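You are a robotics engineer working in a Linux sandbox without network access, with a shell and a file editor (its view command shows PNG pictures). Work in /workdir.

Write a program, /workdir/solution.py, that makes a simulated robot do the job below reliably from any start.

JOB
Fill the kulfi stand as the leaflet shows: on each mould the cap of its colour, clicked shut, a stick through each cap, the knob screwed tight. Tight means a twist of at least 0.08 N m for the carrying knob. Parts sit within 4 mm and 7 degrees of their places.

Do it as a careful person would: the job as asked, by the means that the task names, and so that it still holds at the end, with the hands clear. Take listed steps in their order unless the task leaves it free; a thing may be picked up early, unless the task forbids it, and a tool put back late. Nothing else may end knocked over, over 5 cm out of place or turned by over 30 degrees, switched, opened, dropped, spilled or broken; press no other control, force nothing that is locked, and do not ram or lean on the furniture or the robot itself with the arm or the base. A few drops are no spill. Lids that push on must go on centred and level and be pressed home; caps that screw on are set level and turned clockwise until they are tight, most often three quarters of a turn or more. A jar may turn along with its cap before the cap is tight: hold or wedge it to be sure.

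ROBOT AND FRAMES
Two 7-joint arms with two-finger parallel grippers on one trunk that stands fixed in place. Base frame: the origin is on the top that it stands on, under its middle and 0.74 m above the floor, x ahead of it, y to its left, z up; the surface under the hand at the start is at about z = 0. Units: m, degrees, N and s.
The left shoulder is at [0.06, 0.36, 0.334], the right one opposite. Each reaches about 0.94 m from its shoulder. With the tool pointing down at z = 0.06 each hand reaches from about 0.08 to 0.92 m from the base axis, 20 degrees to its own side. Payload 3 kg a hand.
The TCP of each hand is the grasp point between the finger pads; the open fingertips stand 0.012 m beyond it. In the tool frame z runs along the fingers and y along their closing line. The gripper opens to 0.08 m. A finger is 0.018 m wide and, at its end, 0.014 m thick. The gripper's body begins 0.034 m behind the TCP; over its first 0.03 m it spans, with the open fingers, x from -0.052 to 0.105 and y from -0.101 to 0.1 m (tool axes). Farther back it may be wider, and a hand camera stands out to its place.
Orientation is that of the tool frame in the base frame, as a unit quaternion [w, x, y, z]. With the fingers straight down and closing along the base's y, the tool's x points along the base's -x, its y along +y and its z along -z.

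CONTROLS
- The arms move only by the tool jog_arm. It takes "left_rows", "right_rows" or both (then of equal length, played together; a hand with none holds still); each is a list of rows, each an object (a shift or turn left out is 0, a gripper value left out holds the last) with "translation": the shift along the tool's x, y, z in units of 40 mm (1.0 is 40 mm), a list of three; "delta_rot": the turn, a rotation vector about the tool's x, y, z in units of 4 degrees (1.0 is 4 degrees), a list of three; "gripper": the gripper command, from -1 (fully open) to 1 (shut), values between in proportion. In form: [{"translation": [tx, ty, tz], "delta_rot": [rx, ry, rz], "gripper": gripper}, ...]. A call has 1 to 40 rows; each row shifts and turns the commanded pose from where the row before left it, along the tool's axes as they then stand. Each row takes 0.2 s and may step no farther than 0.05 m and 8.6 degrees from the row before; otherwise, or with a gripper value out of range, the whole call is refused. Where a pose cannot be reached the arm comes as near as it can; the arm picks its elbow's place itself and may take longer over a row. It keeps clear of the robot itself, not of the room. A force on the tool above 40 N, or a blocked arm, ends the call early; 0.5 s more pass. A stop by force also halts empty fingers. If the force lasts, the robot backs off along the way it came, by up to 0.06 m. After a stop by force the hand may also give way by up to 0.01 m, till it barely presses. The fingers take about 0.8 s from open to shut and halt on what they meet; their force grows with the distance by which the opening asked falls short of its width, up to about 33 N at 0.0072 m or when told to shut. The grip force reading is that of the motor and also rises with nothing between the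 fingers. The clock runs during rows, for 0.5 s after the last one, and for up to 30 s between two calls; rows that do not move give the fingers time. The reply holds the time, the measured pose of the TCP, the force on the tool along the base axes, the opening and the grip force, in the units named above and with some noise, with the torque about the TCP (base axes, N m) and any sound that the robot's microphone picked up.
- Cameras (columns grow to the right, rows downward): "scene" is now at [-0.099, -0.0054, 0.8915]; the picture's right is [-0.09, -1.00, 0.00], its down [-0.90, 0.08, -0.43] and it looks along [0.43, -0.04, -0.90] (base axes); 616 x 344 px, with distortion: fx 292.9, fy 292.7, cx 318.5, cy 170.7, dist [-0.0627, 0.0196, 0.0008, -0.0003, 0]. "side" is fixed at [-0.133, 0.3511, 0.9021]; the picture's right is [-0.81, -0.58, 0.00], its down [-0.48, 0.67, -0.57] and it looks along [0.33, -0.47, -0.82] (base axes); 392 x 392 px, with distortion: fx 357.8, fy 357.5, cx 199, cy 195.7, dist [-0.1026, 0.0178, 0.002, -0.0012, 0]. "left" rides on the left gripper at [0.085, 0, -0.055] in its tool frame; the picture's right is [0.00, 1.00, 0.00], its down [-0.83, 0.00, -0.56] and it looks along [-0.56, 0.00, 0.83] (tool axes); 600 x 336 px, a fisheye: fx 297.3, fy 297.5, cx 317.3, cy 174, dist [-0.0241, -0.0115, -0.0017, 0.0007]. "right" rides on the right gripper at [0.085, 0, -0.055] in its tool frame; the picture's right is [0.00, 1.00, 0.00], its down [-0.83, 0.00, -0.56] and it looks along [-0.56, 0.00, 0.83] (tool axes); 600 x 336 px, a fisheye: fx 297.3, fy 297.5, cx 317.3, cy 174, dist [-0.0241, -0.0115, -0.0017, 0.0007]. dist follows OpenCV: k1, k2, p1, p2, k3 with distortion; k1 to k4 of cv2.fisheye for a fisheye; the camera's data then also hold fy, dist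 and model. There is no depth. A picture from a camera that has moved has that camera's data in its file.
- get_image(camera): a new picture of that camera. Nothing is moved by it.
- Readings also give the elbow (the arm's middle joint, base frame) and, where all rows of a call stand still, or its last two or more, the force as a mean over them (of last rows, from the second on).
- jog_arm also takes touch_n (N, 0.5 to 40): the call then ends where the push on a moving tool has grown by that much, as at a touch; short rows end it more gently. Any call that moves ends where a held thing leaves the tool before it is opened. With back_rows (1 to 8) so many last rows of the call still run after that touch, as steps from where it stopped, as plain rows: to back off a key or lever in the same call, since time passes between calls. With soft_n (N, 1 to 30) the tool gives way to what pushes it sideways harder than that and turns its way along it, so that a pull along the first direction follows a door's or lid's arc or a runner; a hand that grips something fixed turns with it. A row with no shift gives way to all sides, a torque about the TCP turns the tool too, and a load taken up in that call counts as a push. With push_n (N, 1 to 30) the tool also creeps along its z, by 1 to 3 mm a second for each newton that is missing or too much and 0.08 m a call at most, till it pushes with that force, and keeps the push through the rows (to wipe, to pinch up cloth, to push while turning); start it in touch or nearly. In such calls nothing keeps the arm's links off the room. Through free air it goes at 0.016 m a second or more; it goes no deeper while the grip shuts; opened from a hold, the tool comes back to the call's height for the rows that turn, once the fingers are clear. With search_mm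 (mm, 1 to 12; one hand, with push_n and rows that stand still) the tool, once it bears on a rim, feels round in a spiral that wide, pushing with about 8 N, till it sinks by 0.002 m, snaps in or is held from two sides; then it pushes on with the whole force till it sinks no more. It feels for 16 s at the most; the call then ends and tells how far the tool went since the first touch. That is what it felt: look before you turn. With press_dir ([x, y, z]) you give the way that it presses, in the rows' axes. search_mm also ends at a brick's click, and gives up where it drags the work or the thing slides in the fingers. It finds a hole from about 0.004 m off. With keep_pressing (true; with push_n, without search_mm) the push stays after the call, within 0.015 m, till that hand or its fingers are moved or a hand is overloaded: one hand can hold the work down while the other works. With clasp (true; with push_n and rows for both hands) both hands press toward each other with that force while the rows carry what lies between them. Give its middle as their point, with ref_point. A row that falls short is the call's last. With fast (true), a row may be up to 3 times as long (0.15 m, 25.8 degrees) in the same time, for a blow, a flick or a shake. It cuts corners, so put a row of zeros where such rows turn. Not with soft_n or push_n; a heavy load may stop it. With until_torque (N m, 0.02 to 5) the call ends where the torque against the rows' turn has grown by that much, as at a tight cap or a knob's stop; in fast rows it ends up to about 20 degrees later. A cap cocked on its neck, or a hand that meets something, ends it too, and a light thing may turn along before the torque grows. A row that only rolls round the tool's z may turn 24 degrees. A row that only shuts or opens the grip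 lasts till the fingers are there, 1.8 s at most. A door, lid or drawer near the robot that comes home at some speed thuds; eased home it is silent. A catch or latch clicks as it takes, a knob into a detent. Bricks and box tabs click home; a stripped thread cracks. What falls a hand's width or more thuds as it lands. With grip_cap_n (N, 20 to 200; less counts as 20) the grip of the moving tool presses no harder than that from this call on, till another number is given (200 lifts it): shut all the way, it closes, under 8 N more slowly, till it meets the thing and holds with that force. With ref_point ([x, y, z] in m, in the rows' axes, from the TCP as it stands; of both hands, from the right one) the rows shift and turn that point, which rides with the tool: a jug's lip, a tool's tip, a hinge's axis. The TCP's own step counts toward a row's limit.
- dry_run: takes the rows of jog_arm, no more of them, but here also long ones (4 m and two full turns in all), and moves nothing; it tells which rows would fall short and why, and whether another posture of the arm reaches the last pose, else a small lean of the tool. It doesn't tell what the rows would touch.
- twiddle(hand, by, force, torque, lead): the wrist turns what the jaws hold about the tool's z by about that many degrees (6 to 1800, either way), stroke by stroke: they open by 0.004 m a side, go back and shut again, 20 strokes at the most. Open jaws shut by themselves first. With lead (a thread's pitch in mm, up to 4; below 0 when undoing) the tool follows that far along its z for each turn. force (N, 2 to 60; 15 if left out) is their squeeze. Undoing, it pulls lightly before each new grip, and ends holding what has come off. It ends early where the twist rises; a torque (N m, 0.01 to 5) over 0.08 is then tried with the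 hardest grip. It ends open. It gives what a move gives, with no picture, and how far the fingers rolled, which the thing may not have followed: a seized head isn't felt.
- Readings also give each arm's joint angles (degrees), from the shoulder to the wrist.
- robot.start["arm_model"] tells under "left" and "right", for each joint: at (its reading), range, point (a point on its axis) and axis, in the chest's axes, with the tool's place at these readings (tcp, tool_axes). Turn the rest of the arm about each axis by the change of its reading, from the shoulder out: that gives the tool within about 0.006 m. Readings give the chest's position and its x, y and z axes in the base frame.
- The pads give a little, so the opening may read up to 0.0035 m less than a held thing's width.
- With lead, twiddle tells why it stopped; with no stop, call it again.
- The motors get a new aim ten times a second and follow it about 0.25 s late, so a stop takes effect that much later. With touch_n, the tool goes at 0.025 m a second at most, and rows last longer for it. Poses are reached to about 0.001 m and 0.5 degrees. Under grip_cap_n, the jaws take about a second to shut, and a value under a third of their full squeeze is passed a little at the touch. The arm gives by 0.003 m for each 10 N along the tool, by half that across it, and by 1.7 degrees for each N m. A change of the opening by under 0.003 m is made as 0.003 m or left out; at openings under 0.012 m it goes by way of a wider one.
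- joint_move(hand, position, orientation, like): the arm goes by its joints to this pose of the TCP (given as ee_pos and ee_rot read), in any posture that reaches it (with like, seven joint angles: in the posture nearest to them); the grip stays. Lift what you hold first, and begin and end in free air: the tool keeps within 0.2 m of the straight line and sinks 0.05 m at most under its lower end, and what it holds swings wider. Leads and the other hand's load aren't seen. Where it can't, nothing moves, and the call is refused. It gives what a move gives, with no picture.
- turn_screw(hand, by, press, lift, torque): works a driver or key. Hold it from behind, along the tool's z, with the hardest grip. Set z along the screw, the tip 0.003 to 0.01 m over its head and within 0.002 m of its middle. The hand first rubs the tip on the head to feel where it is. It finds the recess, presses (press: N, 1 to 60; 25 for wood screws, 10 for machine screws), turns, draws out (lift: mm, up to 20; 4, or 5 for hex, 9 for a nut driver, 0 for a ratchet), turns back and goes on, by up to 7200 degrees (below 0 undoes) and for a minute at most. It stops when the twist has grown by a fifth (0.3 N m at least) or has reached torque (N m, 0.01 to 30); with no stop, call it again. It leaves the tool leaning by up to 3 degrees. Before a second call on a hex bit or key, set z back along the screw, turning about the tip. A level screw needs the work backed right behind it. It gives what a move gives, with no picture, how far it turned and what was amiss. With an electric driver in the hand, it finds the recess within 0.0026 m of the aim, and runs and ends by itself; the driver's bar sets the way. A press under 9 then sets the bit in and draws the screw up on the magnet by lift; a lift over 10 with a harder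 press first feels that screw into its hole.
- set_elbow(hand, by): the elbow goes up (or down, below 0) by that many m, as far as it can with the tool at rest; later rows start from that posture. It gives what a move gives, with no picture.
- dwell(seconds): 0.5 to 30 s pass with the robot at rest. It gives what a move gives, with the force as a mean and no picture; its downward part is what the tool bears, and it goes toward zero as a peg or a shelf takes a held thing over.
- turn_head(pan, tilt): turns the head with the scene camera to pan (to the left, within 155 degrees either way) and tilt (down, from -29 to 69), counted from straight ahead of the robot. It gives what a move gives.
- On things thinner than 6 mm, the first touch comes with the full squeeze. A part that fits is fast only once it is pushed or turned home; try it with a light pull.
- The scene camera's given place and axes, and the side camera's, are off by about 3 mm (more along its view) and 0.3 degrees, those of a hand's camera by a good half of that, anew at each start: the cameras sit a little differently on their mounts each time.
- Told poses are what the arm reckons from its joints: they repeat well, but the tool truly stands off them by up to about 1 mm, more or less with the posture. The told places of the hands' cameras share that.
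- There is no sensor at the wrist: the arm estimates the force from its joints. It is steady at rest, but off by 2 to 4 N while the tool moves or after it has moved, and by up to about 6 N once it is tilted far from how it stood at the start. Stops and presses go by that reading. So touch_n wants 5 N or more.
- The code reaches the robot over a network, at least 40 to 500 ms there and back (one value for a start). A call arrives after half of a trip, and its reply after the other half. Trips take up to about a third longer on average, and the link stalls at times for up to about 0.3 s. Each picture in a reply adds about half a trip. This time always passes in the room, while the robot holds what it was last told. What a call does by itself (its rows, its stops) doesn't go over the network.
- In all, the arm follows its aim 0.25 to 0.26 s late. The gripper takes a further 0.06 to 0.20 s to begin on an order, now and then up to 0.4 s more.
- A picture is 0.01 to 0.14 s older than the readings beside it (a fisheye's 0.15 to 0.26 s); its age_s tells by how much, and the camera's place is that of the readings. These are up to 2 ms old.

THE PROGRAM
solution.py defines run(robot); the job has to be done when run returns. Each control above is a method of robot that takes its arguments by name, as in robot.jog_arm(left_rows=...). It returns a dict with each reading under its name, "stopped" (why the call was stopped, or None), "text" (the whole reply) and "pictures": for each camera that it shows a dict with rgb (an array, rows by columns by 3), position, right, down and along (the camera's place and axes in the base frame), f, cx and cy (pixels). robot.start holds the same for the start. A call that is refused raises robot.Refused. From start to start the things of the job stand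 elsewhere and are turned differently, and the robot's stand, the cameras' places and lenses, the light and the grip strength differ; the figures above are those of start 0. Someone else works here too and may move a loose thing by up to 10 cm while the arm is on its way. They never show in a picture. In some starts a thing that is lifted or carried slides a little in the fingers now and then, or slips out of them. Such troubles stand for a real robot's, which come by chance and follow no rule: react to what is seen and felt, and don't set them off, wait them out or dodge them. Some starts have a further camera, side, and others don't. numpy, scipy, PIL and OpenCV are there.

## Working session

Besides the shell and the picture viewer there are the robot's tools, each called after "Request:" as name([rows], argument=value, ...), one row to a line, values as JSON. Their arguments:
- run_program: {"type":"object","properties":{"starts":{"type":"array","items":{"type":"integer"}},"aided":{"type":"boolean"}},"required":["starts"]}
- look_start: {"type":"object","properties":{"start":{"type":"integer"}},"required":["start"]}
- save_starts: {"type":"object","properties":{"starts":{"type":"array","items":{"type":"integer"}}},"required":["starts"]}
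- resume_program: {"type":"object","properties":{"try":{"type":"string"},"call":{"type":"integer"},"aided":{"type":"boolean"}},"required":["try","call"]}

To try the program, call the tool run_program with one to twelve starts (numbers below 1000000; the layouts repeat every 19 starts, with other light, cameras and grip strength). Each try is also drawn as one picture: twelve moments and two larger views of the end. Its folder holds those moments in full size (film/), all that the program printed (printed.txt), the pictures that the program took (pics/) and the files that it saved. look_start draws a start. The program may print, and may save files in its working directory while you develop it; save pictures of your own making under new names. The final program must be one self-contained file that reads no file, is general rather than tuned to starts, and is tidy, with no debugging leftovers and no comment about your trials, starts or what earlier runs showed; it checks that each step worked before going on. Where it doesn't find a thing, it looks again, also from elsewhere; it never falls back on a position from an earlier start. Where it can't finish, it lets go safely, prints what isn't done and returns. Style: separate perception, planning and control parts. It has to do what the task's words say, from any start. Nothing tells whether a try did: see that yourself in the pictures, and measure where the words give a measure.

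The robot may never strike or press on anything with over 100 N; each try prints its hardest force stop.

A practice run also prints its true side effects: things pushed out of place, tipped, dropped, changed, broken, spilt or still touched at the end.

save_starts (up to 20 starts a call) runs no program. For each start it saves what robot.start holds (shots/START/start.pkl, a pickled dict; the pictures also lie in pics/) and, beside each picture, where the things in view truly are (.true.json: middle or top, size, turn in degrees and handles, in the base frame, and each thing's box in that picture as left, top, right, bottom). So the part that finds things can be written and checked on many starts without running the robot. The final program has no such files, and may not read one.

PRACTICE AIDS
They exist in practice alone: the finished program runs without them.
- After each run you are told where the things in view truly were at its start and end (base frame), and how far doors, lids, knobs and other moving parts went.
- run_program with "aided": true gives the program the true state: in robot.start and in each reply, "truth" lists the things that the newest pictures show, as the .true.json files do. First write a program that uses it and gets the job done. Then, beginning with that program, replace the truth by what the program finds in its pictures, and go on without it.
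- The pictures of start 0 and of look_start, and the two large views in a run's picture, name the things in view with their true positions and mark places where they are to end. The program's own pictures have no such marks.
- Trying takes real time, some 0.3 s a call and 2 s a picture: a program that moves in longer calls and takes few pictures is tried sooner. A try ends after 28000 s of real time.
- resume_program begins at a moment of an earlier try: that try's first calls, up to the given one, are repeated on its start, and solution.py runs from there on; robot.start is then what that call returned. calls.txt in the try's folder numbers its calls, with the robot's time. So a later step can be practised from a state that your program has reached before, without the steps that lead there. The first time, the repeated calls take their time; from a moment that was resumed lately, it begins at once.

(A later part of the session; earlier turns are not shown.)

```bash
cd /workdir && cat src/d_planning.py
```

```text
# ======================================================================================
# Planning: tool poses, the arms' kinematics, clearances, and the choice of a way
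# ======================================================================================
# A pose is [x, y, z, yaw, pitch]: at yaw 0 and pitch 0 the fingers point down and the hand's camera is on
# the robot's side; pitch tips the fingers towards the camera's side.

TRAVEL_HEIGHT = 0.31  # of the TCP, where a hand begins and ends a move by the joints
HOVER_HEIGHT = 0.22   # of the TCP, where an empty hand is clear of all things
CARRY_HEIGHT = 0.185  # of a carried part's foot
WELL_OVER = 0.085     # how far over its grasp a hand hovers at the least
CLOSE_OVER = 0.04     # how far over its grasp a hand halts for a close look
STEEPEST = 50.0       # of the hand's pitch when it sets a part down
MEETING = np.array([0.36, 0.0, 0.33])  # where one hand offers a part to the other
LIMIT_MARGIN = 4.0    # what a plan keeps from the joints' limits, as the true way differs a little
STRETCHED_ELBOW = 33.0
WIDEST_SWING = 120.0
FARTHEST_BACK = -64.0  # of the shoulder, on a way from one posture to another
BERTH = 0.018
PARKED = np.array([0.0, -25.0, -70.0, 118.0, 0.0, 85.0, -45.0])
NEAREST_LEAFLET = np.array([0.49, 0.0])  # the room is taken to be this tight until the leaflet has been seen
BASE_PLATE = np.array([0.123, 0.14, 0.08])  # how far the hand's corners keep from either arm's foot
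HEAD_POLE = (np.array([0.04, 0.0, 0.0]), np.array([-0.1, 0.0, 0.9]), 0.07)


def turns_about(axis, angles):
    cross = np.cross(np.eye(3), axis)
    angles = np.radians(angles)[..., None, None]
    return np.eye(3) + np.sin(angles) * cross + (1 - np.cos(angles)) * (cross @ cross)


def tool_axes(poses):
    return turns_about(UP, poses[..., 3]) @ np.diag([-1.0, 1.0, -1.0]) @ turns_about([0, 1.0, 0], poses[..., 4])


def pose_of(position, axes):
    return np.r_[position, np.degrees([np.arctan2(-axes[0, 1], axes[1, 1]), np.arctan2(axes[2, 0], -axes[2, 2])])]


def wrap(angle):
    return (angle + 180.0) % 360.0 - 180.0


def at_height(poses, height):
    raised = np.array(poses, float)
    raised[..., 2] = height
    return raised


def lifted(poses, by):
    return at_height(poses, np.asarray(poses)[..., 2] + by)


def backed_off(poses):
    return poses - np.concatenate([0.07 * tool_axes(poses)[..., 2], 0 * poses[..., 3:]], -1)


def way_up(poses, sidestep, height):
    """The corners of the way from a grasp up to the height: straight, or with a step aside close over the grasp."""
    height = np.maximum(height, poses[..., 2] + WELL_OVER)
    if not sidestep.any():
        return [at_height(poses, height)]
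    aside = lifted(poses, CLOSE_OVER) + np.r_[sidestep, 0, 0, 0]
    return [lifted(poses, CLOSE_OVER), aside, at_height(aside, height)]


def distance_to_segment(points, start, end):
    span = end - start
    share = np.clip(((points - start) * span).sum(-1) / (span ** 2).sum(-1), 0, 1)
    return np.linalg.norm(points - start - share[..., None] * span, axis=-1)


def hand_underside(opening):
    """Points on the lower faces of fingers, gripper body and camera, in the tool's axes."""
    def patch(x0, x1, y0, y1, z0, z1):
        x, y = np.meshgrid(np.linspace(x0, x1, 2 + int((x1 - x0) / 0.009)),
                           np.linspace(y0, y1, 2 + int((y1 - y0) / 0.009)))
        return np.stack([x, y, z0 + (z1 - z0) * (y - y0) / (y1 - y0)], -1).reshape(-1, 3)

    pad = opening / 2
    finger = np.vstack([patch(-0.009, 0.009, pad, pad + 0.014, 0.012, 0.012),
                        patch(-0.01, 0.01, pad + 0.014, pad + 0.034, -0.002, -0.022)])
    return np.vstack([finger, finger * [1, -1, 1], patch(-0.031, 0.031, -0.101, 0.101, -0.034, -0.034),
                      patch(-0.052, -0.036, -0.03, 0.03, -0.034, -0.034),
                      patch(0.04, 0.105, -0.035, 0.035, -0.034, -0.034)])


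class Space:
    """What stands in the arms' way: the room, and the things of the job as upright columns (x, y, radius, top)."""

    def __init__(self, bodies=(), trays=(), leaflet=None):
        self.trays = trays
        self.columns = [column for body in bodies for column in body.columns()]
        self.origin, self.doubt = (NEAREST_LEAFLET, 0.14) if leaflet is None else (leaflet, 0.04)

    def room_gap(self, points):
        """How far points are from the table, the leaning leaflet, and the wall with its rack and its door frame."""
        x, y, z = np.moveaxis(points - [*self.origin, 0.0], -1, 0)
        leaflet = np.maximum((0.55 * z - x) * 0.87, z - 0.27)
        rack = np.maximum.reduce([-0.15 - x, 0.615 - self.doubt - y, 0.28 - z])
        door_frame = np.maximum(0.05 - x, 0.69 - self.doubt + y)
        return np.minimum.reduce([z, leaflet, 0.17 - x, rack, door_frame])

    def column_gap(self, points):
        gap = np.full(points.shape[:-1], 1.0)
        lowest = points[..., 2].min(initial=1.0)
        for x, y, radius, top in self.columns:
            if top > lowest - 0.12:
                beside = np.hypot(points[..., 0] - x, points[..., 1] - y) - radius
                gap = np.minimum(gap, np.maximum(beside, points[..., 2] - top))
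        return gap

    def hand_gap(self, poses, opening):
        """How much room the hand has at each pose, and on its way straight down to it."""
        underside = hand_underside(opening)
        points = poses[:, None, :3] + underside @ tool_axes(poses).transpose(0, 2, 1)
        floor = points[..., 2] - floor_at(points, self.trays) + np.where(underside[:, 2] > -0.03, 0.014, 0.004)
        rims = [np.maximum(np.abs(tray.beyond_rim(points)) - 0.004, points[..., 2] - TRAY_RIM) for tray in self.trays]
        return np.minimum.reduce([self.column_gap(points), self.room_gap(points + 0.01 * UP), floor, *rims]).min(1)


class Arm:
    """One arm's kinematics, for many postures (joint angles) at once."""

    HAND_CORNERS = np.array([[x, y, z] for z in (-0.04, -0.09) for x, y in
                             ((0.0, -0.085), (0.0, 0.085), (-0.035, 0.0), (0.088, 0.0))] + [[0.0, 0.0, 0.0]])
    NATURAL = np.array([[-100, 100], [-45, 50], [-100, 100], [70, 165], [-150, 150], [-10, 110], [-45, -45]])

    def __init__(self, model, chest):
        self.reference = np.array(model["at"], float)
        self.limits = np.array(model["range"], float)
        self.limits[[0, 2]] = self.limits[[0, 2]].clip(-WIDEST_SWING, WIDEST_SWING)
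        self.limits[3, 0] = STRETCHED_ELBOW
        self.pivots = np.array(model["point"]) + chest
        self.axes = unit(np.array(model["axis"], float))
        self.tcp = np.array(model["tcp"]) + chest
        self.tool = np.array(model["tool_axes"], float).T
        self.base = self.pivots[0]
        self.margin = LIMIT_MARGIN
        self.corners = self.HAND_CORNERS
        self.neighbours = [HEAD_POLE]

    def among(self, capsules, load=None):
        """The same arm beside these capsules of the other one, and with a load (a body in the tool's axes)."""
        arm = copy(self)
        arm.neighbours = [HEAD_POLE, *capsules]
        if load:
            arm.corners = np.insert(self.corners, -1, [load.foot, load.at(load.shape.height)], 0)
        return arm

    def without_margin(self):
        arm = copy(self)
        arm.margin = 0.0
        return arm

    def frames(self, postures):
        """The joints' pivots and axes, the TCP and the tool's axes."""
        rot, shift = np.tile(np.eye(3), (len(postures), 1, 1)), np.zeros((len(postures), 3))
        pivots, axes = [], []
        for pivot, axis, angle in zip(self.pivots, self.axes, (postures - self.reference).T):
            pivots.append(rot @ pivot + shift)
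            axes.append(rot @ axis)
            rot = rot @ turns_about(axis, angle)
            shift = pivots[-1] - rot @ pivot
        return np.stack(pivots, 1), np.stack(axes, 1), rot @ self.tcp + shift, rot @ self.tool

    def reach(self, postures, poses, steps, any_yaw=False):
        """Moves to the poses by least joint motion, as the robot does; gives the postures and what they miss by."""
        wanted = tool_axes(poses)
        for step in range(steps + 1):
            pivots, axes, tcp, tool = self.frames(postures)
            turn = np.cross(tool, wanted, axis=1)
            error = np.hstack([poses[:, :3] - tcp, turn[..., 2] if any_yaw else turn.sum(2) / 2])
            if step == steps:
                upside_down = (tool[..., 2] * wanted[..., 2]).sum(1) < 0
                return postures, np.abs(error).max(1) + upside_down
            jacobian = np.concatenate([np.cross(axes, tcp[:, None] - pivots), axes], 2)
            gram = jacobian.transpose(0, 2, 1) @ jacobian + 2e-5 * np.eye(6)
            change = np.degrees(jacobian @ np.linalg.solve(gram, error[..., None]))[..., 0]
            postures = postures + change / np.maximum(np.abs(change).max(1, keepdims=True) / 20, 1)

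    def way(self, start, end, count):
        """Poses from start to end (left out: the start), bent round the arm's base."""
        def polar(poses):
            flat = poses[..., :2] - self.base[:2]
            return np.concatenate([np.linalg.norm(flat, axis=-1)[..., None],
                                   np.arctan2(flat[..., 1:], flat[..., :1]), poses[..., 2:]], -1)

        share = np.linspace(0, 1, count + 1)[1:].reshape(-1, *[1] * np.ndim(start))
        way = polar(start) + share * (polar(end) - polar(start))
        way[..., :2] = self.base[:2] + way[..., :1] * np.stack([np.cos(way[..., 1]), np.sin(way[..., 1])], -1)
        return way

    def at_ease(self, poses):
        """The poses, pushed a little away from either arm's base where near it, and drawn in where far out."""
        eased = np.array(poses, float)
        for base, far in ((self.base[:2], 0.66), (self.base[:2] * [1, -1], np.inf)):
            radius = np.linalg.norm(poses[..., :2] - base, axis=-1, keepdims=True)
            eased[..., :2] += unit(poses[..., :2] - base) * np.clip(np.clip(radius, 0.34, far) - radius, -0.1, 0.07)
        return eased

    def spheres(self, postures):
        """Spheres that fill the hand, and those that fill the forearm; and the upper arm's capsules."""
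        pivots, axes, tcp, tool = self.frames(postures)
        shoulder, elbow, wrist = (pivots[:, [i]] for i in (0, 3, 5))
        hand = tcp[:, None] + self.corners @ tool.transpose(0, 2, 1)
        links = np.concatenate([elbow, (elbow + wrist) / 2, (elbow + 3 * wrist) / 4, wrist, wrist + 0.06 * axes[:, [5]],
                                wrist - 0.06 * axes[:, [5]], (tcp - 0.18 * tool[..., 2])[:, None]], 1)
        across = 0.065 * axes[:, [1]]
        capsules = [(shoulder * [1, 1, 0], shoulder, 0.075), (shoulder - across, shoulder + across, 0.065),
                    (shoulder, elbow, 0.07)]
        return hand, links, capsules

    def capsules(self, posture):
        """The whole arm in one posture as capsules (start, end, radius) with a berth round them; the last is the hand."""
        hand, links, capsules = self.spheres(posture[None])
        capsules += [(links[0, 0], links[0, 3], 0.08), (links[0, 3], hand[0, -1], 0.11)]
        return [(start, end, radius + BERTH) for start, end, radius in capsules]

    def clearance(self, postures, space):
        """How far hand and forearm stay from the rest of the robot and the room, and the forearm from the things."""
        hand, links, own = self.spheres(postures)
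        gaps = [np.minimum(space.room_gap(links), space.column_gap(links)) - 0.062, space.room_gap(hand[:, 4:8]) - 0.02,
                (np.abs(np.abs(hand) - np.abs(self.base) * [1, 1, 0]) - BASE_PLATE).max(2)]
        for start, end, radius in own + self.neighbours:
            gaps.append(distance_to_segment(hand, start, end) - radius - 0.022)
        for start, end, radius in own[:2] + self.neighbours:
            gaps.append(distance_to_segment(links, start, end) - radius - 0.058)
        return np.concatenate(gaps, 1).min(1)

    def strain(self, postures, space):
        """A cost that grows near the joints' limits and where clearance is short; infinite beyond."""
        gap = self.clearance(postures, space)
        slack = np.minimum(postures - self.limits[:, 0], self.limits[:, 1] - postures).min(1) - self.margin
        return np.where((gap > 0) & (slack > 0), np.exp(-gap.clip(0) / 0.015) + np.exp(-slack.clip(0) / 5), np.inf)

    def follow(self, postures, corners, space):
        """Plays ways from corner to corner (each an array of poses); gives the last postures and the worst strains."""
        postures, worst = postures.copy(), np.zeros(len(postures))
        for start, end in zip(corners, corners[1:]):
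            span = np.abs(end - start).max(0, initial=0) / [0.04, 0.04, 0.04, 15.0, 15.0]
            for poses in self.way(start, end, int(span.max()) + 2):
                live = np.isfinite(worst)
                postures[live], miss = self.reach(postures[live], poses[live], 3)
                strain = np.maximum(worst[live], self.strain(postures[live], space))
                worst[live] = np.where(miss < 0.002, strain, np.inf)
        return postures, worst

    def postures_at(self, poses):
        """A spread of postures for each of the poses, which share their position; and which pose each is for."""
        seeds = np.random.default_rng(1).uniform(*self.NATURAL.T, (240, 7))
        seeds[:120, [2, 4]] *= 0.3
        tipped = np.repeat(poses[:1], len(seeds), 0)
        tipped[:, 3:] = poses[np.arange(len(seeds)) % len(poses), 3:]
        seeds, miss = self.reach(seeds, tipped, 25, any_yaw=True)
        seeds = seeds[(miss < 0.05) & (seeds[:, 3] > 25)]
        seeds = seeds[np.argsort(np.abs(seeds[:, [2, 4]]).sum(1))]
        seeds = seeds[np.sort(np.unique(np.round(seeds[:, [0, 2, 4]] / 22), axis=0, return_index=True)[1])][:60]
        index = np.tile(np.arange(len(poses)), len(seeds))
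        postures = np.repeat(seeds, len(poses), 0)
        _, axes, _, tool = self.frames(postures)
        wanted = tool_axes(poses[index])[..., 1]
        roll = np.arctan2((np.cross(tool[..., 1], wanted) * axes[:, 6]).sum(1), (tool[..., 1] * wanted).sum(1))
        middle = self.limits[6].mean()
        postures[:, 6] = middle + wrap(postures[:, 6] + np.degrees(roll) - middle)
        postures, miss = self.reach(postures, poses[index], 8)
        return postures[miss < 0.001], index[miss < 0.001]


def awkwardness(postures):
    """A small cost for an elbow or a wrist that is swung aside."""
    return (postures[:, 2] / 100) ** 2 + (postures[:, 4] / 200) ** 2


@dataclass
class Plan:
    """How one hand gets to a pose: the posture to travel to, and what that and all that follows costs."""
    hand: str
    pose: np.ndarray
    sidestep: np.ndarray
    posture: np.ndarray
    cost: float
    height: float = 0.0  # at which it takes the part


def plan_carries(arm, postures, starts, ends, costs, space):
    """For each start, the best of the end poses to go over to and sink to.

    Gives those poses, with the yaw unwrapped the way the hand is to turn, and the ways' costs.
    """
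    each = 2 * len(ends)
    postures, starts = np.repeat(postures, each, 0), np.repeat(starts, each, 0)
    goals = np.tile(np.repeat(ends, 2, 0), (len(starts) // each, 1))
    turn = wrap(goals[:, 3] - starts[:, 3])
    turn[1::2] -= 360 * np.sign(turn[1::2] + 1e-9)
    goals[:, 3] = starts[:, 3] + turn
    over = at_height(goals, starts[:, 2])
    total = np.tile(np.repeat(costs, 2), len(starts) // each) + np.abs(turn) / 500
    live = np.abs(turn) < 290
    total[~live] = np.inf
    postures, across = arm.follow(postures[live], [starts[live], over[live]], space)
    postures, down = arm.follow(postures, [over[live], goals[live]], space)
    total[live] += across + down + awkwardness(postures)
    best = total.reshape(-1, each).argmin(1) + np.arange(0, len(total), each)
    return goals[best], total[best]


def plan_approach(hand, arm, poses, costs, sidestep, space, onward):
    """The best plan for coming down to one of the poses; None if there is none.

    onward(postures, poses), if given, tells the cost of what is to follow from there.
    """
    postures, index = arm.postures_at(poses)
    cost = costs[index] + awkwardness(postures) + arm.strain(postures, space)
    keep = np.argsort(cost)[:min(700, np.isfinite(cost).sum())]
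    postures, poses, cost = postures[keep], poses[index[keep]], cost[keep]
    corners = [poses, *way_up(poses, sidestep, HOVER_HEIGHT)]
    corners.append(arm.at_ease(at_height(corners[-1], corners[-1][:, 2].clip(TRAVEL_HEIGHT))))
    entries, strain = arm.follow(postures, corners, space)
    cost = cost + strain
    keep = np.argsort(cost)[:min(300, np.isfinite(cost).sum())]
    if onward and len(keep):
        cost[keep] += onward(postures[keep], poses[keep])
    for i in sorted(keep, key=cost.__getitem__)[:5]:
        if cost[i] < np.inf and plan_travel(arm, PARKED, entries[i], space):
            return Plan(hand, poses[i], sidestep, entries[i], cost[i])
    return None


def plan_travel(arm, start, goal, space, variant=0):
    """Postures, a short hop apart, that take an arm from start to goal high above the work; None if there are none.

    Each variant gives another way.
    """
    def plain(posture):
        """Two untwisted postures that face the same way: one upright, one drawn in."""
        swing = np.clip(posture[0] + 0.8 * posture[2], -80, 60)
        return [np.r_[max(swing, 0), shoulder, min(swing, 0), elbow, 0, 85, posture[6]]
                for shoulder, elbow in ((-15, 120), (FARTHEST_BACK, 150))]

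    def room(postures):
        hand, links, _ = arm.spheres(postures)
        wrist_out = np.linalg.norm((links[:, 3] - arm.base)[:, :2], axis=1)
        return np.minimum.reduce([hand[..., 2].min(1) - 0.215, space.room_gap(hand).min(1) - 0.03,
                                  wrist_out - 0.075, arm.clearance(postures, space)])

    def free(firsts, lasts):
        """Which straight ways have room; next to an end that is short of room they may be so too."""
        way = np.linspace(firsts, lasts, 25)
        away = np.abs(way[..., None, :6] - ends[:, :6]).max(-1)
        least = (room(ends) - 0.002 + 0.001 * (away - 10).clip(0)).min(-1).clip(None, 0)
        return (room(way.reshape(-1, 7)).reshape(least.shape) > least).all(0)

    def length(firsts, lasts):
        return np.linalg.norm((lasts - firsts) * [1, 1, 1, 1, 0.5, 0.5, 0.2], axis=-1)

    ends, random = np.array([start, goal]), np.random.default_rng(variant)
    if not variant and free(ends[:1], ends[1:])[0]:
        return short_hops(arm, ends)
    stops = random.dirichlet([0.3, 0.3, 0.15, 0.4, 0.15, 0.4], 900) @ np.array([*ends, *plain(start), *plain(goal)])
    stops = np.clip(stops + random.normal(0, 1, (900, 7)) * random.uniform(5, 22, (900, 1)),
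                    arm.limits[:, 0] + 8, arm.limits[:, 1] - 8)
    stops[:, 1] = stops[:, 1].clip(FARTHEST_BACK)
    stops = stops[room(stops) > 0]
    firsts, lasts = (np.flatnonzero(free(end, stops)) for end in ends)
    if not len(firsts) or not len(lasts):
        return None
    pairs = np.vstack([np.tile(np.intersect1d(firsts, lasts), (2, 1)).T,
                       np.c_[random.choice(firsts, 4000), random.choice(lasts, 4000)]])
    first, last = stops[pairs.T]
    cost = length(start, first) + length(first, last) + length(last, goal) + 40 * (pairs[:, 0] != pairs[:, 1])
    for batch in np.array_split(np.argsort(cost), 10):
        found = pairs[batch[free(first[batch], last[batch])]]
        if len(found):
            return short_hops(arm, [start, *stops[list(dict.fromkeys(found[0]))], goal])
    return None


def short_hops(arm, route):
    """Divides a route of postures so that on each hop the tool keeps near a straight line."""
    hops = []
    for first, last in zip(route, route[1:]):
        tcp = arm.frames(np.linspace(first, last, 25))[2]
        bow = distance_to_segment(tcp, tcp[0], tcp[-1] + 1e-6).max()
        sag = min(tcp[0, 2], tcp[-1, 2]) - tcp[:, 2].min()
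        hops += list(np.linspace(first, last, int(np.sqrt(max(bow / 0.12, sag / 0.03))) + 2)[1:])
    return hops


def pose_for(grip, foot, yaw):
    """The pose at which a part (grip: where it is in the tool's axes) stands upright with its foot at that point."""
    pose = np.array([0.0, 0.0, 0.0, yaw, np.degrees(np.arctan2(grip.axis[0], -grip.axis[2]))])
    pose[:3] = foot - tool_axes(pose) @ grip.foot
    return pose


def grasp_poses(body, height, yaws, pitch, trays):
    """Poses that take a part at that height along it, if the fingertips can go so low; a tipped hand stays higher."""
    cos, sin = heading(abs(pitch))
    x, y, z = point = body.at(height)
    tips = max(z - FINGERTIP, floor_at(point, trays) + 0.1 * body.shape.radius)
    return np.array([[x, y, tips + FINGERTIP * cos + FINGER_WIDTH / 2 * sin, yaw, pitch] for yaw in yaws])


def in_tool(body, pose):
    """A body in the axes of the tool at the pose, once the jaws have shut on it and drawn it to their middle."""
    axes, plane = tool_axes(pose), np.array([1.0, 0.0, 1.0])
    axis, height = unit(body.axis @ axes * plane), (pose[:3] - body.foot) @ body.axis
    return Body(body.shape, (body.at(height) - pose[:3]) @ axes * plane - height * axis, axis)


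@dataclass
class Aim:
    """Where a part's foot is to go, the hand's yaws that may put it there, and a cost for each."""
    foot: np.ndarray
    yaws: np.ndarray
    costs: np.ndarray

    def poses(self, kind, grip, space):
        """The poses that have the held part there with room for the hand to let go, and their costs."""
        poses = np.array([pose_for(grip, self.foot, wrap(yaw)) for yaw in self.yaws])
        roomy = (space.hand_gap(poses, kind.opening) > 0.002) & (np.abs(poses[:, 4]) < STEEPEST)
        return poses[roomy], self.costs[roomy]


def aim_at_rest(foot):
    return Aim(foot, np.arange(0.0, 360.0, 36.0), np.zeros(10))


def aim_at_home(kind, colour, scene):
    """At a ring the hand keeps its camera outside, where the post is not in its way."""
    foot = scene.home(kind, colour).foot
    if kind is KNOBS:
        return aim_at_rest(foot)
    aside = np.array([0.0, -12.0, 12.0] + [-45.0, 45.0] * (kind is STICKS))
    return Aim(foot, scene.stand.bearing(colour) + 180 + aside, np.sqrt(np.abs(aside) / 130))


def carry_height(kind):
    """Where the TCP is when a held part clears all that stands on the table."""
    return CARRY_HEIGHT + kind.grasp


def waiting_height(kind):
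    """Where a held part's foot waits over its place; a stick's end waits where it shows against the plain cap."""
    return kind.ledges[0] + (0.028 if kind is STICKS else 0.014)


def sidesteps_for(arm, body, space):
    """No step aside; and for a part near an arm's base, where it is cramped, also a step away from that."""
    base = min(arm.base[:2], arm.base[:2] * [1, -1], key=lambda base: np.linalg.norm(body.foot[:2] - base))
    step = 0.07 * unit(body.foot[:2] - base)
    swept = np.vstack([body.ring(0.0, body.shape.radius) + np.r_[share * step, CLOSE_OVER] for share in (0.5, 1)])
    if np.linalg.norm(body.foot[:2] - base) < 0.32 and space.column_gap(swept).min() > 0.005:
        return [np.zeros(2), step]
    return [np.zeros(2)]


def grasps_for(kind, body, to_offer):
    """The ways to take a part, as (height, yaws, pitch); one that is to be offered keeps its top free."""
    if FALLEN < body.tilt < UPSIDE_DOWN:
        fans = [body.bearing + turn + np.array([-5.0, 0.0, 5.0]) for turn in ([0] if to_offer else [0, 180])]
    else:
        fans = [np.arange(-185.0, 175.0, 5.0)]
    if to_offer:
        handles = kind.handles if abs(body.tilt - max(kind.tilts)) < 25 else ()
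        return [(height, fans[0], pitch) for height in handles for pitch in (0.0, -14.0)]
    return [(kind.grasp, yaws, pitch) for yaws in fans for pitch in (0.0, -14.0, 14.0, -26.0, 26.0, -38.0, 38.0)]


def roomiest(kind, poses, sidestep, space):
    """Of every three grasp poses the roomiest, if the hand can come down to it; and how much room it has there."""
    passed = [poses] + [lifted(poses, CLOSE_OVER) + np.r_[share * sidestep, 0, 0, 0]
                        for share in (0.3, 0.6, 1) if sidestep.any()]
    gaps = np.min([space.hand_gap(each, kind.opening) for each in passed], 0)
    best = (gaps.reshape(-1, 3) + [0, 0.001, 0]).argmax(1) + np.arange(0, len(poses), 3)
    best = best[gaps[best] >= 0.004]
    return poses[best], gaps[best]


def carrying_costs(arm, kind, sidestep, ends, costs, space):
    """A function that tells for grasps (postures and poses) what it costs to take the part on to one of the ends."""
    def onward(postures, starts):
        corners = [starts, *way_up(starts, sidestep, carry_height(kind))]
        postures, lift = arm.follow(postures, corners, space)
        return lift + plan_carries(arm, postures, corners[-1], ends, costs, space)[1]

    return onward


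def plan_pick(arms, space, kind, body, aim, bias):
    """The best plan for taking a part so that it can be brought to the aim, or with no aim offered; None if none.

    bias(hand, pitch) gives a cost to begin with.
    """
    options = [(bias(hand, pitch) + abs(pitch) / 10 + 0.7 * sidestep.any(), hand, sidestep, height, yaws, pitch)
               for hand in arms for height, yaws, pitch in grasps_for(kind, body, aim is None)
               for sidestep in sidesteps_for(arms[hand], body, space)]
    best = None
    for extra, hand, sidestep, height, yaws, pitch in sorted(options, key=lambda option: option[0]):
        if best and best.cost < extra + 1.2:
            break
        poses, gaps = roomiest(kind, grasp_poses(body, height, yaws, pitch, space.trays), sidestep, space)
        if not len(poses):
            continue
        onward = None
        if aim:
            ends, costs = aim.poses(kind, in_tool(body, poses[0]), space)
            if not len(ends):
                continue
            onward = carrying_costs(arms[hand], kind, sidestep, ends, costs, space)
        plan = plan_approach(hand, arms[hand], poses, extra + 2 * np.exp(-gaps / 0.008), sidestep, space, onward)
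        if plan and (best is None or plan.cost < best.cost):
            best = replace(plan, height=height)
    return best


def plan_handover(arms, hand, kind, grip, aim, space):
    """A posture in which a hand offers its part upright, and a plan for the other to take it; None if there is none.

    The taker's fingers lie across the giver's, but on a mould, where they would meet its palm, alongside them.
    """
    giver, taker, still = arms[hand], arms[OTHER[hand]], np.zeros(2)
    pitch = pose_for(grip, MEETING, 0.0)[4]
    place = MEETING + 0.12 * UP * (abs(pitch) > 135)
    offers = np.array([[*place, -np.sign(giver.base[1]) * turn, pitch] for turn in np.arange(30.0, 151.0, 20.0)])
    postures, index = giver.postures_at(offers)
    costs = giver.follow(postures, [offers[index], backed_off(offers[index])], space)[1] + awkwardness(postures)
    options = []
    for i in np.argsort(costs)[:min(12, np.isfinite(costs).sum())]:
        offer = offers[index[i]]
        body = grip.moved((tool_axes(offer), offer[:3]))
        poses = grasp_poses(body, kind.grasp, offer[3] + np.array([180] if kind is MOULDS else [90, 270]), 0.0, [])
        onward = carrying_costs(taker, kind, still, *aim.poses(kind, in_tool(body, poses[0]), space), space)
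        plan = plan_approach(OTHER[hand], taker.among(giver.capsules(postures[i])[:-1]), poses, np.zeros(2), still,
                             space, lambda *grasps: onward(*grasps).clip(None, 5.0))
        if plan and plan_travel(giver, PARKED, postures[i], space):
            options.append((costs[i] + plan.cost, postures[i], replace(plan, height=kind.grasp)))
    return min(options, key=lambda option: option[0])[1:] if options else None


def lookout(plan, point):
    """The highest pose on a plan's way down from which the hand's camera has the point well inside its picture."""
    top = way_up(plan.pose, plan.sidestep, HOVER_HEIGHT)[-1]
    for height in np.linspace(top[2], plan.pose[2] + CLOSE_OVER, 8):
        pose = at_height(top, height)
        right, down, along = CAMERA_AXES @ ((point - pose[:3]) @ tool_axes(pose) - CAMERA_MOUNT)
        if abs(down) < 0.42 * along and abs(right) < 0.9 * along:
            break
    return pose


def plan_view(arm, place, space):
    """A posture with the hand at the place and its camera looking about straight down; None if there is none."""
    poses = np.array([[*place, yaw, 29.0] for yaw in (0.0, -20.0, 20.0)])
    postures, index = arm.postures_at(poses)
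    cost = arm.strain(postures, space) + awkwardness(postures) + (index > 0) if len(index) else [np.inf]
    return postures[np.argmin(cost)] if np.isfinite(cost).any() else None
```

```bash
cd /workdir && cat src/a_model.py && cat dev/t66.py && cat dev/t59.py && sed -n 1,80p dev/vt.py
```

```text
"""Fills the kulfi stand as its leaflet shows: moulds, caps, knob, sticks.

The parts of this file: the model of the things, perception, planning, control, and the job.
Lengths are in metres and angles in degrees; places are in the base frame unless told otherwise.
"""
from contextlib import suppress
from copy import copy
from dataclasses import dataclass, replace

import cv2
import numpy as np
from scipy.optimize import linear_sum_assignment
from scipy.spatial.transform import Rotation

# ======================================================================================
# Model: the things of the job and the hand
# ======================================================================================

HANDS = ("left", "right")
OTHER = {"left": "right", "right": "left"}
UP = np.array([0.0, 0.0, 1.0])
FINGERTIP = 0.012  # how far the fingers reach beyond the TCP
FINGER_WIDTH = 0.018
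FALLEN, UPSIDE_DOWN = 10.0, 155.0  # the tilts from which a part counts as such

# The leaflet's view from above, counter-clockwise from the ring at the front.
COLOURS = ("yellow", "green", "pink", "white", "purple")


@dataclass(frozen=True)
class Shape:
    """A round solid, as (height, radius) pairs measured from its foot."""
    outline: tuple            # its outer profile, from the bottom up
    circles: tuple            # the rims and colour borders that show in a picture
    flanks: tuple = ()        # the pieces of the outline whose sides show as straight edges
    bore: tuple = (1.0, 0.0)  # hollow from this height up, within this radius

    @property
    def height(self):
        return self.outline[-1][0]

    @property
    def radius(self):
        return max(r for _, r in self.outline)

    def width_at(self, height):
        """What the jaws read when they hold it at that height."""
        return 2 * np.interp(height + np.linspace(-0.008, 0.008, 9), *zip(*self.outline)).max() - 0.0005


MOULD = Shape(outline=((0.0, 0.0125), (0.051, 0.0188), (0.071, 0.021), (0.088, 0.021)),
              circles=((0.088, 0.021), (0.071, 0.021), (0.051, 0.0188), (0.0, 0.0125)),
              flanks=(0, 1, 2), bore=(0.075, 0.0203))
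CAP = Shape(outline=((0.0, 0.025), (0.013, 0.025), (0.0131, 0.008), (0.023, 0.008)),
            circles=((0.0, 0.025), (0.0, 0.0218), (0.013, 0.025), (0.023, 0.008), (0.0131, 0.008), (0.021, 0.0035)),
            flanks=(0, 2), bore=(0.0, 0.0))
KNOB = Shape(outline=((0.0, 0.0077), (0.0204, 0.0077), (0.0205, 0.0164), (0.030, 0.0164), (0.0315, 0.013)),
             circles=((0.0, 0.0077), (0.0205, 0.0165), (0.0305, 0.016)), flanks=(0, 2))
STICK = Shape(outline=((0.0, 0.003), (0.14, 0.003)), circles=((0.0, 0.003), (0.14, 0.003)), flanks=(0,))
STICK_SIDES = replace(STICK, circles=())
STICK_BEVEL = 0.001
HOLDER = Shape(outline=((0.0, 0.01), (0.029, 0.01)), circles=((0.0, 0.01), (0.029, 0.01)), flanks=(0,))
DISC = Shape(outline=((0.0, 0.092), (0.009, 0.092)), circles=((0.0, 0.092), (0.009, 0.092)))
RING = Shape(outline=((0.046, 0.0214), (0.054, 0.0214)),
             circles=((0.046, 0.0214), (0.054, 0.0214), (0.046, 0.0178)), bore=(0.0, 0.0178))
CUP = Shape(outline=((0.009, 0.016), (0.017, 0.016)), circles=((0.017, 0.016), (0.017, 0.0137)), bore=(0.0, 0.0137))
POST = Shape(outline=((0.009, 0.006), (0.135, 0.006), (0.1351, 0.003), (0.147, 0.003)),
             circles=((0.135, 0.006), (0.147, 0.003)), flanks=(0, 2))
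RING_CIRCLE = 0.064
TRAY_SIZE = np.array([0.315, 0.296])
TRAY_FLOOR, TRAY_RIM = 0.004, 0.012
LEAFLET_WIDTH = 0.44


@dataclass(frozen=True, eq=False)
class Patch:
    """Circles round a part's axis on which it shows its colour, and how that looks against the fingers' grey."""
    heights: tuple
    radius: float
    tints: dict           # by colour: log(red / green) and log(yellow / blue)
    lightness: tuple      # the least and the most, as the log of a ratio
    glossy: bool = False  # whether a lamp's gloss can hide the colour


KULFI = Patch((0.088,), 0.008, lightness=(-0.4, 1.0), glossy=True,
              tints={"yellow": (0.18, 0.88), "green": (-0.11, 0.40), "pink": (0.30, 0.10),
                     "white": (0.07, 0.15), "purple": (0.28, -0.20)})
PLASTIC = Patch((0.013,), 0.017, lightness=(-0.6, 1.0),
                tints={"yellow": (0.23, 1.25), "green": (-0.52, 0.32), "pink": (0.59, 0.08),
                       "white": (0.03, 0.05), "purple": (0.43, -0.42)})
BLACK = Patch((0.030,), 0.008, lightness=(-3.0, -0.6), glossy=True, tints={"black": (0.0, 0.0)})
BAMBOO = Patch(tuple(np.linspace(0.05, 0.13, 9)), 0.0, lightness=(-0.8, 1.0), tints={"bamboo": (0.2, 0.5)})


@dataclass(frozen=True, eq=False)
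class Kind:
    """What the parts of one kind share. Heights are measured from the part's foot."""
    name: str
    shape: Shape
    rim: tuple       # (height, radius) of the circle by which it is found from above
    top: Patch       # its colour when it stands
    side: Patch      # its colour when it has fallen
    tilts: tuple     # the tilts at which it comes to rest when it falls
    grasp: float     # where the TCP is when it is held
    handles: tuple   # where the TCP may be when it is held for the other hand to take
    opening: float   # how far the jaws open round it
    seat: float      # how high its foot stands above the table when it is home
    short: float     # how far short of that it may rest when it has just been set on
    ledges: tuple    # the heights above the table of the rims that its foot must pass, from the top down


MOULDS = Kind("mould", MOULD, rim=(0.088, 0.021), top=KULFI, side=replace(PLASTIC, heights=(0.061,), radius=0.02),
              tilts=(83,), grasp=0.079, handles=(0.04, 0.028, 0.016), opening=0.064,
              seat=0.012, short=0.003, ledges=(0.054, 0.017))
CAPS = Kind("cap", CAP, rim=(0.013, 0.025), top=PLASTIC, side=replace(PLASTIC, heights=(0.007,), radius=0.013),
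            tilts=(29, 180), grasp=0.0145, handles=(0.0,), opening=0.068,
            seat=0.090, short=0.005, ledges=(0.100,))
KNOBS = Kind("knob", KNOB, rim=(0.028, 0.016), top=BLACK, side=replace(BLACK, heights=(0.023,), radius=0.007),
             tilts=(62, 180), grasp=0.0245, handles=(0.003,), opening=0.054,
             seat=0.135, short=0.009, ledges=(0.147,))
STICKS = Kind("stick", STICK, rim=(0.029, 0.01), top=BAMBOO, side=BAMBOO,
              tilts=(90,), grasp=0.131, handles=(0.06, 0.04, 0.02), opening=0.028,
              seat=0.016, short=0.006, ledges=(0.113,))
KINDS = (MOULDS, CAPS, KNOBS, STICKS)
BELOW = {CAPS: MOULDS, STICKS: CAPS}

# The job's steps in the leaflet's order: a kind of part, and the colour of its place.
STEPS = ([(MOULDS, colour) for colour in COLOURS] + [(CAPS, colour) for colour in COLOURS] + [(KNOBS, "black")]
         + [(STICKS, colour) for colour in COLOURS])
from t3 import *
for run,i,s,h,q,pose in [('034_start54',40,16,'left',[22,19,51,120,-20,50,-50],[0.242,-0.1846,0.2208,-135,0]),('034_start54',63,16,'left',[16,60,78,96,-60,77,-60],[0.255,-0.2686,0.2201,-164.9,0]),('034_start52',73,14,'right',[41,14,15,118,-5,48,0],[0.3833,0.1253,0.2208,59.9,-0.2])]:
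    p=pickle.load(open(f'runs/{run}/log.pkl','rb'))[i]; sc=logscene(p); t=truth_scene(s); sc.trays,sc.leaflet=t.trays,t.leaflet
    colour=p['tag'].split('-')[0]; part=sc.candidates(CAPS,colour)[0]; sp=space_of(sc,part); arm=arms_of(s)[h]
    aim=aim_at_home(CAPS,colour,sc); g=grasp_poses(part.body,CAPS.grasp,[pose[3]],0,sc.trays)[0]
    ends,costs=aim.poses(CAPS,in_tool(part.body,g),sp); print(run,ends.round(3))
    for z in (0.1995,0.21,0.22):
        ps=at_height(np.array([pose],float),z); qq,_=arm.reach(np.array([q],float),ps,5)
        for e,c in zip(ends,costs):
            goal,cost=plan_carries(arm,qq,ps,e[None],np.array([c]),sp); print('  ',z,goal[0,3].round(),cost.round(2),end='')
        print()
    pl=plan_pick(arms_of(s),sp,CAPS,part.body,aim,lambda hh,p:0.8*(hh!=h)); print(pl.hand,pl.pose.round(3),pl.posture.round(),pl.cost)
from t3 import *
# handover plans for the standard grips
s=3; sc=truth_scene(s); arms=arms_of(s); sp=space_of(sc)
for kind,tilt,h,p in [(MOULDS,83,0.04,0),(MOULDS,83,0.016,-14),(STICKS,90,0.06,0),(STICKS,90,0.02,-14),(KNOBS,180,0.003,0),(KNOBS,62,0.003,0),(CAPS,180,0.0,0),(CAPS,180,0.0,-14)][int(sys.argv[1])::2]:
    for hand in HANDS:
        b=resting(kind.shape,tilt,0.0); pose=grasp_poses(b,h,[0.0],p,[Tray(np.zeros(2),0)])[0]; grip=in_tool(b,pose)
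        t=time.time(); col='black' if kind is KNOBS else COLOURS[np.random.randint(5)]
        m=plan_handover(arms,hand,kind,grip,aim_at_home(kind,col,sc),sp)
        if m is None: print(kind.name,tilt,h,p,hand,'NONE'); continue
        q,pl=m; g,tk=arms[hand],arms[OTHER[hand]]; _,_,tcp,tool=g.frames(q[None]); off=pose_of(tcp[0],tool[0])
        ok1=plan_travel(g.among(tk.capsules(PARKED),grip),PARKED,q,sp); ok2=plan_travel(tk.among(g.capsules(q)),PARKED,pl.posture,sp)
        qb=g.follow(q[None],[off[None],backed_off(off)[None]],sp)[0][0]; ok3=plan_travel(g.among(tk.capsules(pl.posture)),qb,PARKED,sp)
        print(kind.name,tilt,h,p,hand,col,'offer',off.round(2),q.round().astype(int),'take',pl.pose.round(2),pl.posture.round().astype(int),'%.1f'%pl.cost,[o and len(o) for o in (ok1,ok2,ok3)],'%.0fs'%(time.time()-t),flush=True)
import sys,pickle,glob,json,time
import numpy as np
np.set_printoptions(precision=4,suppress=True,linewidth=200)
src=''.join(open(f).read() for f in sorted(glob.glob('/workdir/src/[a-z]_*.py')))
open('/workdir/dev/sol.py','w').write(src)
sys.path.insert(0,'/workdir/dev')
from sol import *
import sol
def tile(ims,out='/workdir/dev/a.png',cols=4):
    H=max(i.shape[0] for i in ims); W=max(i.shape[1] for i in ims)
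    ims=[np.pad(i,((0,H-i.shape[0]),(0,W-i.shape[1]),(0,0))) for i in ims]
    while len(ims)%cols: ims.append(ims[0]*0)
    cv2.imwrite(out,np.vstack([np.hstack(ims[j:j+cols]) for j in range(0,len(ims),cols)])[...,::-1])
def draw(v,pts,size=450,label='',full=False,pad=8,gamma=0.75):
    if not isinstance(pts,list): pts=[pts]
    uv=[v.project(p) for p in pts if len(p)]; H,W=v.rgb.shape[:2]
    if full or not uv: lo,hi=np.array([0,0]),np.array([W,H])
    else:
        a=np.vstack(uv); lo=np.clip(a.min(0)-pad,0,[W-8,H-8]).astype(int); hi=np.clip(a.max(0)+pad,lo+8,[W,H]).astype(int)
    z=size/max(hi-lo); im=(255*(v.rgb[lo[1]:hi[1],lo[0]:hi[0]]/255)**gamma).astype(np.uint8); im=cv2.resize(im,None,fx=z,fy=z,interpolation=cv2.INTER_CUBIC)
    for u,c in zip(uv,[(255,0,0),(0,255,255),(255,0,255),(0,255,0),(255,128,0)]*20):
        for q in (u-lo+0.5)*z-0.5: cv2.circle(im,(int(round(q[0])),int(round(q[1]))),1,c,-1)
    im=np.ascontiguousarray(im[::-1,::-1]); cv2.putText(im,label,(3,14),0,0.45,(255,255,0),1); return im
def logview(p,mount=CAMERA_MOUNT):
    h=p['cam']; return View(p,p['read'][h+'_ee_pos'],p['read'][h+'_gripper_width'],mount)
def startview(S,h,mount=CAMERA_MOUNT): return View(S['pictures'][h],S[h+'_ee_pos'],0.08,mount)
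KIND={k.name:k for k in (MOULDS,CAPS,KNOBS,STICKS)}
def logscene(p):
    s=p['scene']; sc=Scene(); sc.stand=Stand(*s['stand']) if s['stand'] else None
    sc.loose=[Part(KIND[k],c,Body(KIND[k].shape,f,a)) for k,c,f,a in s['loose']]; sc.fitted=[(KIND[k],c) for k,c in s['fitted']]
    return sc
def logheld(p,v):
    h=p['scene']['held']
    return [] if not h else [Body(KIND[h[0]].shape,h[2],h[3]).moved((v.tool,v.tcp))]
def plot(curves,label='',lo=-1,hi=1,size=(400,200),marks=()):
    im=np.full((size[1],size[0],3),255,np.uint8); Y=lambda y:(hi-np.clip(y,lo,hi))/(hi-lo)*(size[1]-1)
    cv2.line(im,(0,int(Y(0))),(size[0],int(Y(0))),(200,200,200)); cv2.rectangle(im,(0,0),(size[0]-1,size[1]-1),(150,150,150))
    for c,col in zip(curves,[(255,0,0),(200,170,0),(0,0,0),(0,0,255),(0,160,0)]):
        cv2.polylines(im,[np.c_[np.linspace(0,size[0]-1,len(c)),Y(c)].astype(np.int32)],False,col)
    for m in marks: x=int(m/len(curves[0])*size[0]); cv2.line(im,(x,0),(x,size[1]),(0,200,0))
    cv2.putText(im,label,(3,12),0,0.4,(0,0,160),1); return im
```

```bash
cd /workdir && cat src/e_control.py && cat runs/035_start63/printed.txt | head -40
```

```text
# ======================================================================================
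# Control: one hand's moves, grip and pictures
# ======================================================================================

FULL_OPENING = 0.08
GUARD = 7.0  # N: the push at which a careful move ends


class Trouble(Exception):
    """A step did not work out."""


class Refusal(Trouble):
    """The robot did not accept a call."""


class Hand:
    """Drives one arm and keeps its latest readings."""

    def __init__(self, robot, side, readings):
        self.robot, self.side, self.readings = robot, side, readings
        self.arm = Arm(robot.start["arm_model"][side], np.array(robot.start["chest position"]))
        self.other = None
        self.mount = CAMERA_MOUNT
        self.held = None       # the part between the fingers, with its body in the tool's axes
        self.width = 0.0       # what the jaws should read on that part
        self.way_out = []      # the corners of the way up from a grasp, while the hand is on it
        self.commanded = None  # the TCP and axes that the arm was last told, where they are known
        self.sounds = []

    def call(self, control, **arguments):
        try:
            reply = getattr(self.robot, control)(**arguments)
        except self.robot.Refused as refusal:
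            raise Refusal(f"{control} was refused: {refusal}") from refusal
        self.readings.update(reply)
        if reply.get("heard"):
            self.sounds.append(str(reply["heard"]))
        return reply

    def reading(self, name):
        return np.array(self.readings[f"{self.side}_{name}"], float)

    @property
    def axes(self):
        return Rotation.from_quat(np.roll(self.reading("ee_rot"), -1)).as_matrix()

    @property
    def pose(self):
        return pose_of(self.reading("ee_pos"), self.axes)

    @property
    def posture(self):
        return self.reading("joint angles")

    @property
    def opening(self):
        return float(self.reading("gripper_width"))

    def jog(self, rows, **options):
        return self.call("jog_arm", **{f"{self.side}_rows": rows}, **options)

    def play(self, poses, **options):
        """Jogs through the poses; tells whether something stopped it."""
        position, axes = self.commanded or (self.pose[:3], self.axes)
        rows = []
        for pose, next_axes in zip(poses, tool_axes(poses)):
            turn = Rotation.from_matrix(axes.T @ next_axes).as_rotvec(degrees=True)
            rows.append({"translation": ((pose[:3] - position) @ axes / 0.04).tolist(),
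                         "delta_rot": (turn / 4).tolist()})
            position, axes = pose[:3], next_axes
        reply = self.jog(rows, **options)
        self.commanded = None if reply["stopped"] or "out of reach" in reply["text"] else (position, axes)
        return bool(reply["stopped"])

    def move(self, goal, step=0.035, turn=0.0, **options):
        """Moves to the pose, turning the way that is nearest to turn; tells whether something stopped it."""
        for _ in range(2):
            start, goal = self.pose, np.array(goal, float)
            goal[3] = start[3] + turn + wrap(goal[3] - start[3] - turn)
            goal[4] = start[4] + wrap(goal[4] - start[4])
            span = goal - start
            count = int(max(1.15 * np.linalg.norm(span[:3]) / step, np.linalg.norm(span[3:]) / 7.0)) + 1
            for poses in np.array_split(self.arm.way(start, goal, count), count // 41 + 1):
                if self.play(poses, **options):
                    return True
            miss = np.linalg.norm(self.pose[:3] - goal[:3])
            if miss < 0.002 and abs(wrap(self.pose[3] - goal[3])) < 1.5:
                return False
            self.commanded, turn = None, 0.0
        if miss > 0.004 or abs(wrap(self.pose[3] - goal[3])) > 3:
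            raise Trouble(f"the {self.side} hand fell short of its aim")
        return False

    def go(self, goal, **options):
        """A move through free air; one that goes down among the things is slow, and a touch ends it."""
        if goal[2] < min(self.pose[2], HOVER_HEIGHT) - 0.01:
            options["touch_n"] = GUARD
        if self.move(goal, **options):
            raise Trouble(f"the {self.side} hand was stopped: {self.readings['stopped']}")

    def rise(self, height):
        if self.pose[2] < height - 0.002:
            self.go(at_height(self.pose, height))

    def leave(self, height=None):
        """Goes up the way that it came, to the height or else to where it hovered."""
        for corner in self.way_out[:-1]:
            if corner[2] > self.pose[2] - 0.01:
                self.go(corner)
        hover, self.way_out = max([HOVER_HEIGHT] + [corner[2] for corner in self.way_out]), []
        self.rise(height or hover)

    def feel_down(self, pose, slowly_from=0.008):
        """Sinks to a little below the pose, ending at a touch; tells whether there was one."""
        if self.pose[2] > pose[2] + slowly_from + 0.002 and self.move(lifted(pose, slowly_from), touch_n=GUARD):
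            return True
        goal = lifted(pose, -0.007)
        rows = int(np.clip((self.pose[2] - goal[2]) / 0.0018, 2, 40))
        return self.play(self.arm.way(self.pose, goal, rows), touch_n=GUARD) or self.pose[2] > goal[2] + 0.002

    def travel(self, posture, space):
        """Takes the posture, by the joints and high above the work."""
        if np.abs(self.posture - posture).max() < 3:
            return
        if self.pose[2] < TRAVEL_HEIGHT - 0.02:
            self.rise(HOVER_HEIGHT)
            self.go(self.arm.at_ease(at_height(self.pose, TRAVEL_HEIGHT)))
        arm = self.arm.among(self.other.arm.capsules(self.other.posture), self.held and self.held.body)
        for variant in range(8):
            hops = plan_travel(arm, self.posture, posture, space, variant)
            if hops:
                with suppress(Refusal):
                    return self.hop(np.array(hops))
        raise Trouble(f"no free way for the {self.side} arm")

    def hop(self, postures):
        _, _, positions, axes = self.arm.frames(postures)
        self.commanded = None
        for like, position, quaternion in zip(postures, positions, Rotation.from_matrix(axes).as_quat()):
            if self.call("joint_move", hand=self.side, position=position.tolist(),
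                         orientation=np.roll(quaternion, 1).tolist(), like=like.tolist())["stopped"]:
                raise Trouble(f"the {self.side} arm was stopped on its way")
        self.commanded = positions[-1], axes[-1]

    def press(self, force, seconds, **options):
        """Presses straight down with that force."""
        self.jog([{}] * round(seconds / 0.2), push_n=force, press_dir=(-UP @ self.axes).tolist(), **options)
        self.commanded = None

    def screw(self, angle, torque):
        """Turns what lies between the jaws down a fine thread; tells whether it has come tight."""
        reply = self.call("twiddle", hand=self.side, by=angle, force=20, torque=torque, lead=1.0)
        self.commanded = None
        return "torque asked" in (reply["stopped"] or "")

    def grip(self, opening):
        self.jog([{"gripper": float(np.clip(1 - 2 * opening / FULL_OPENING, -1, 1))}])

    def seize(self, part, height):
        """Shuts the jaws on a part at that height along it."""
        self.grip(0.0)
        self.held, self.width = replace(part, body=in_tool(part.body, self.pose)), part.kind.shape.width_at(height)
        self.check_grip()

    def release(self):
        self.grip(self.held.kind.opening)
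        self.held = None

    def is_gripping(self):
        return self.held is not None and abs(self.opening - self.width) < 0.003

    def check_grip(self):
        if not self.is_gripping():
            raise Trouble(f"the {self.held.kind.name} is not between the fingers")

    def held_body(self):
        return self.held.body.moved((self.axes, self.pose[:3]))

    def look_at_held(self):
        """Sees how the part sits between the fingers; gives the view and the part's body."""
        view = self.look()
        self.check_grip()
        body = track_held(view, self.held.body.moved((view.tool, view.tcp)))
        if body is None:
            raise Trouble(f"the held {self.held.kind.name} can't be made out")
        self.held.body = body.moved((view.tool.T, -view.tool.T @ view.tcp))
        return view, body

    def look(self):
        """A picture of the hand's camera, taken at rest."""
        self.call("dwell", seconds=0.5)
        picture = self.call("get_image", camera=self.side)["pictures"][self.side]
        return View(picture, self.reading("ee_pos"), self.opening, self.mount)
black knob: the black knob is not where it was; looking again
black knob: there is no way to take the black knob; looking again
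black knob: there is no way to take the black knob; looking again
black knob: there is no way to take the black knob; looking again
black knob: there is no way to take the black knob; looking again
black knob: there is no way to take the black knob; looking again
Not done: black knob (there is no way to take the black knob)
```

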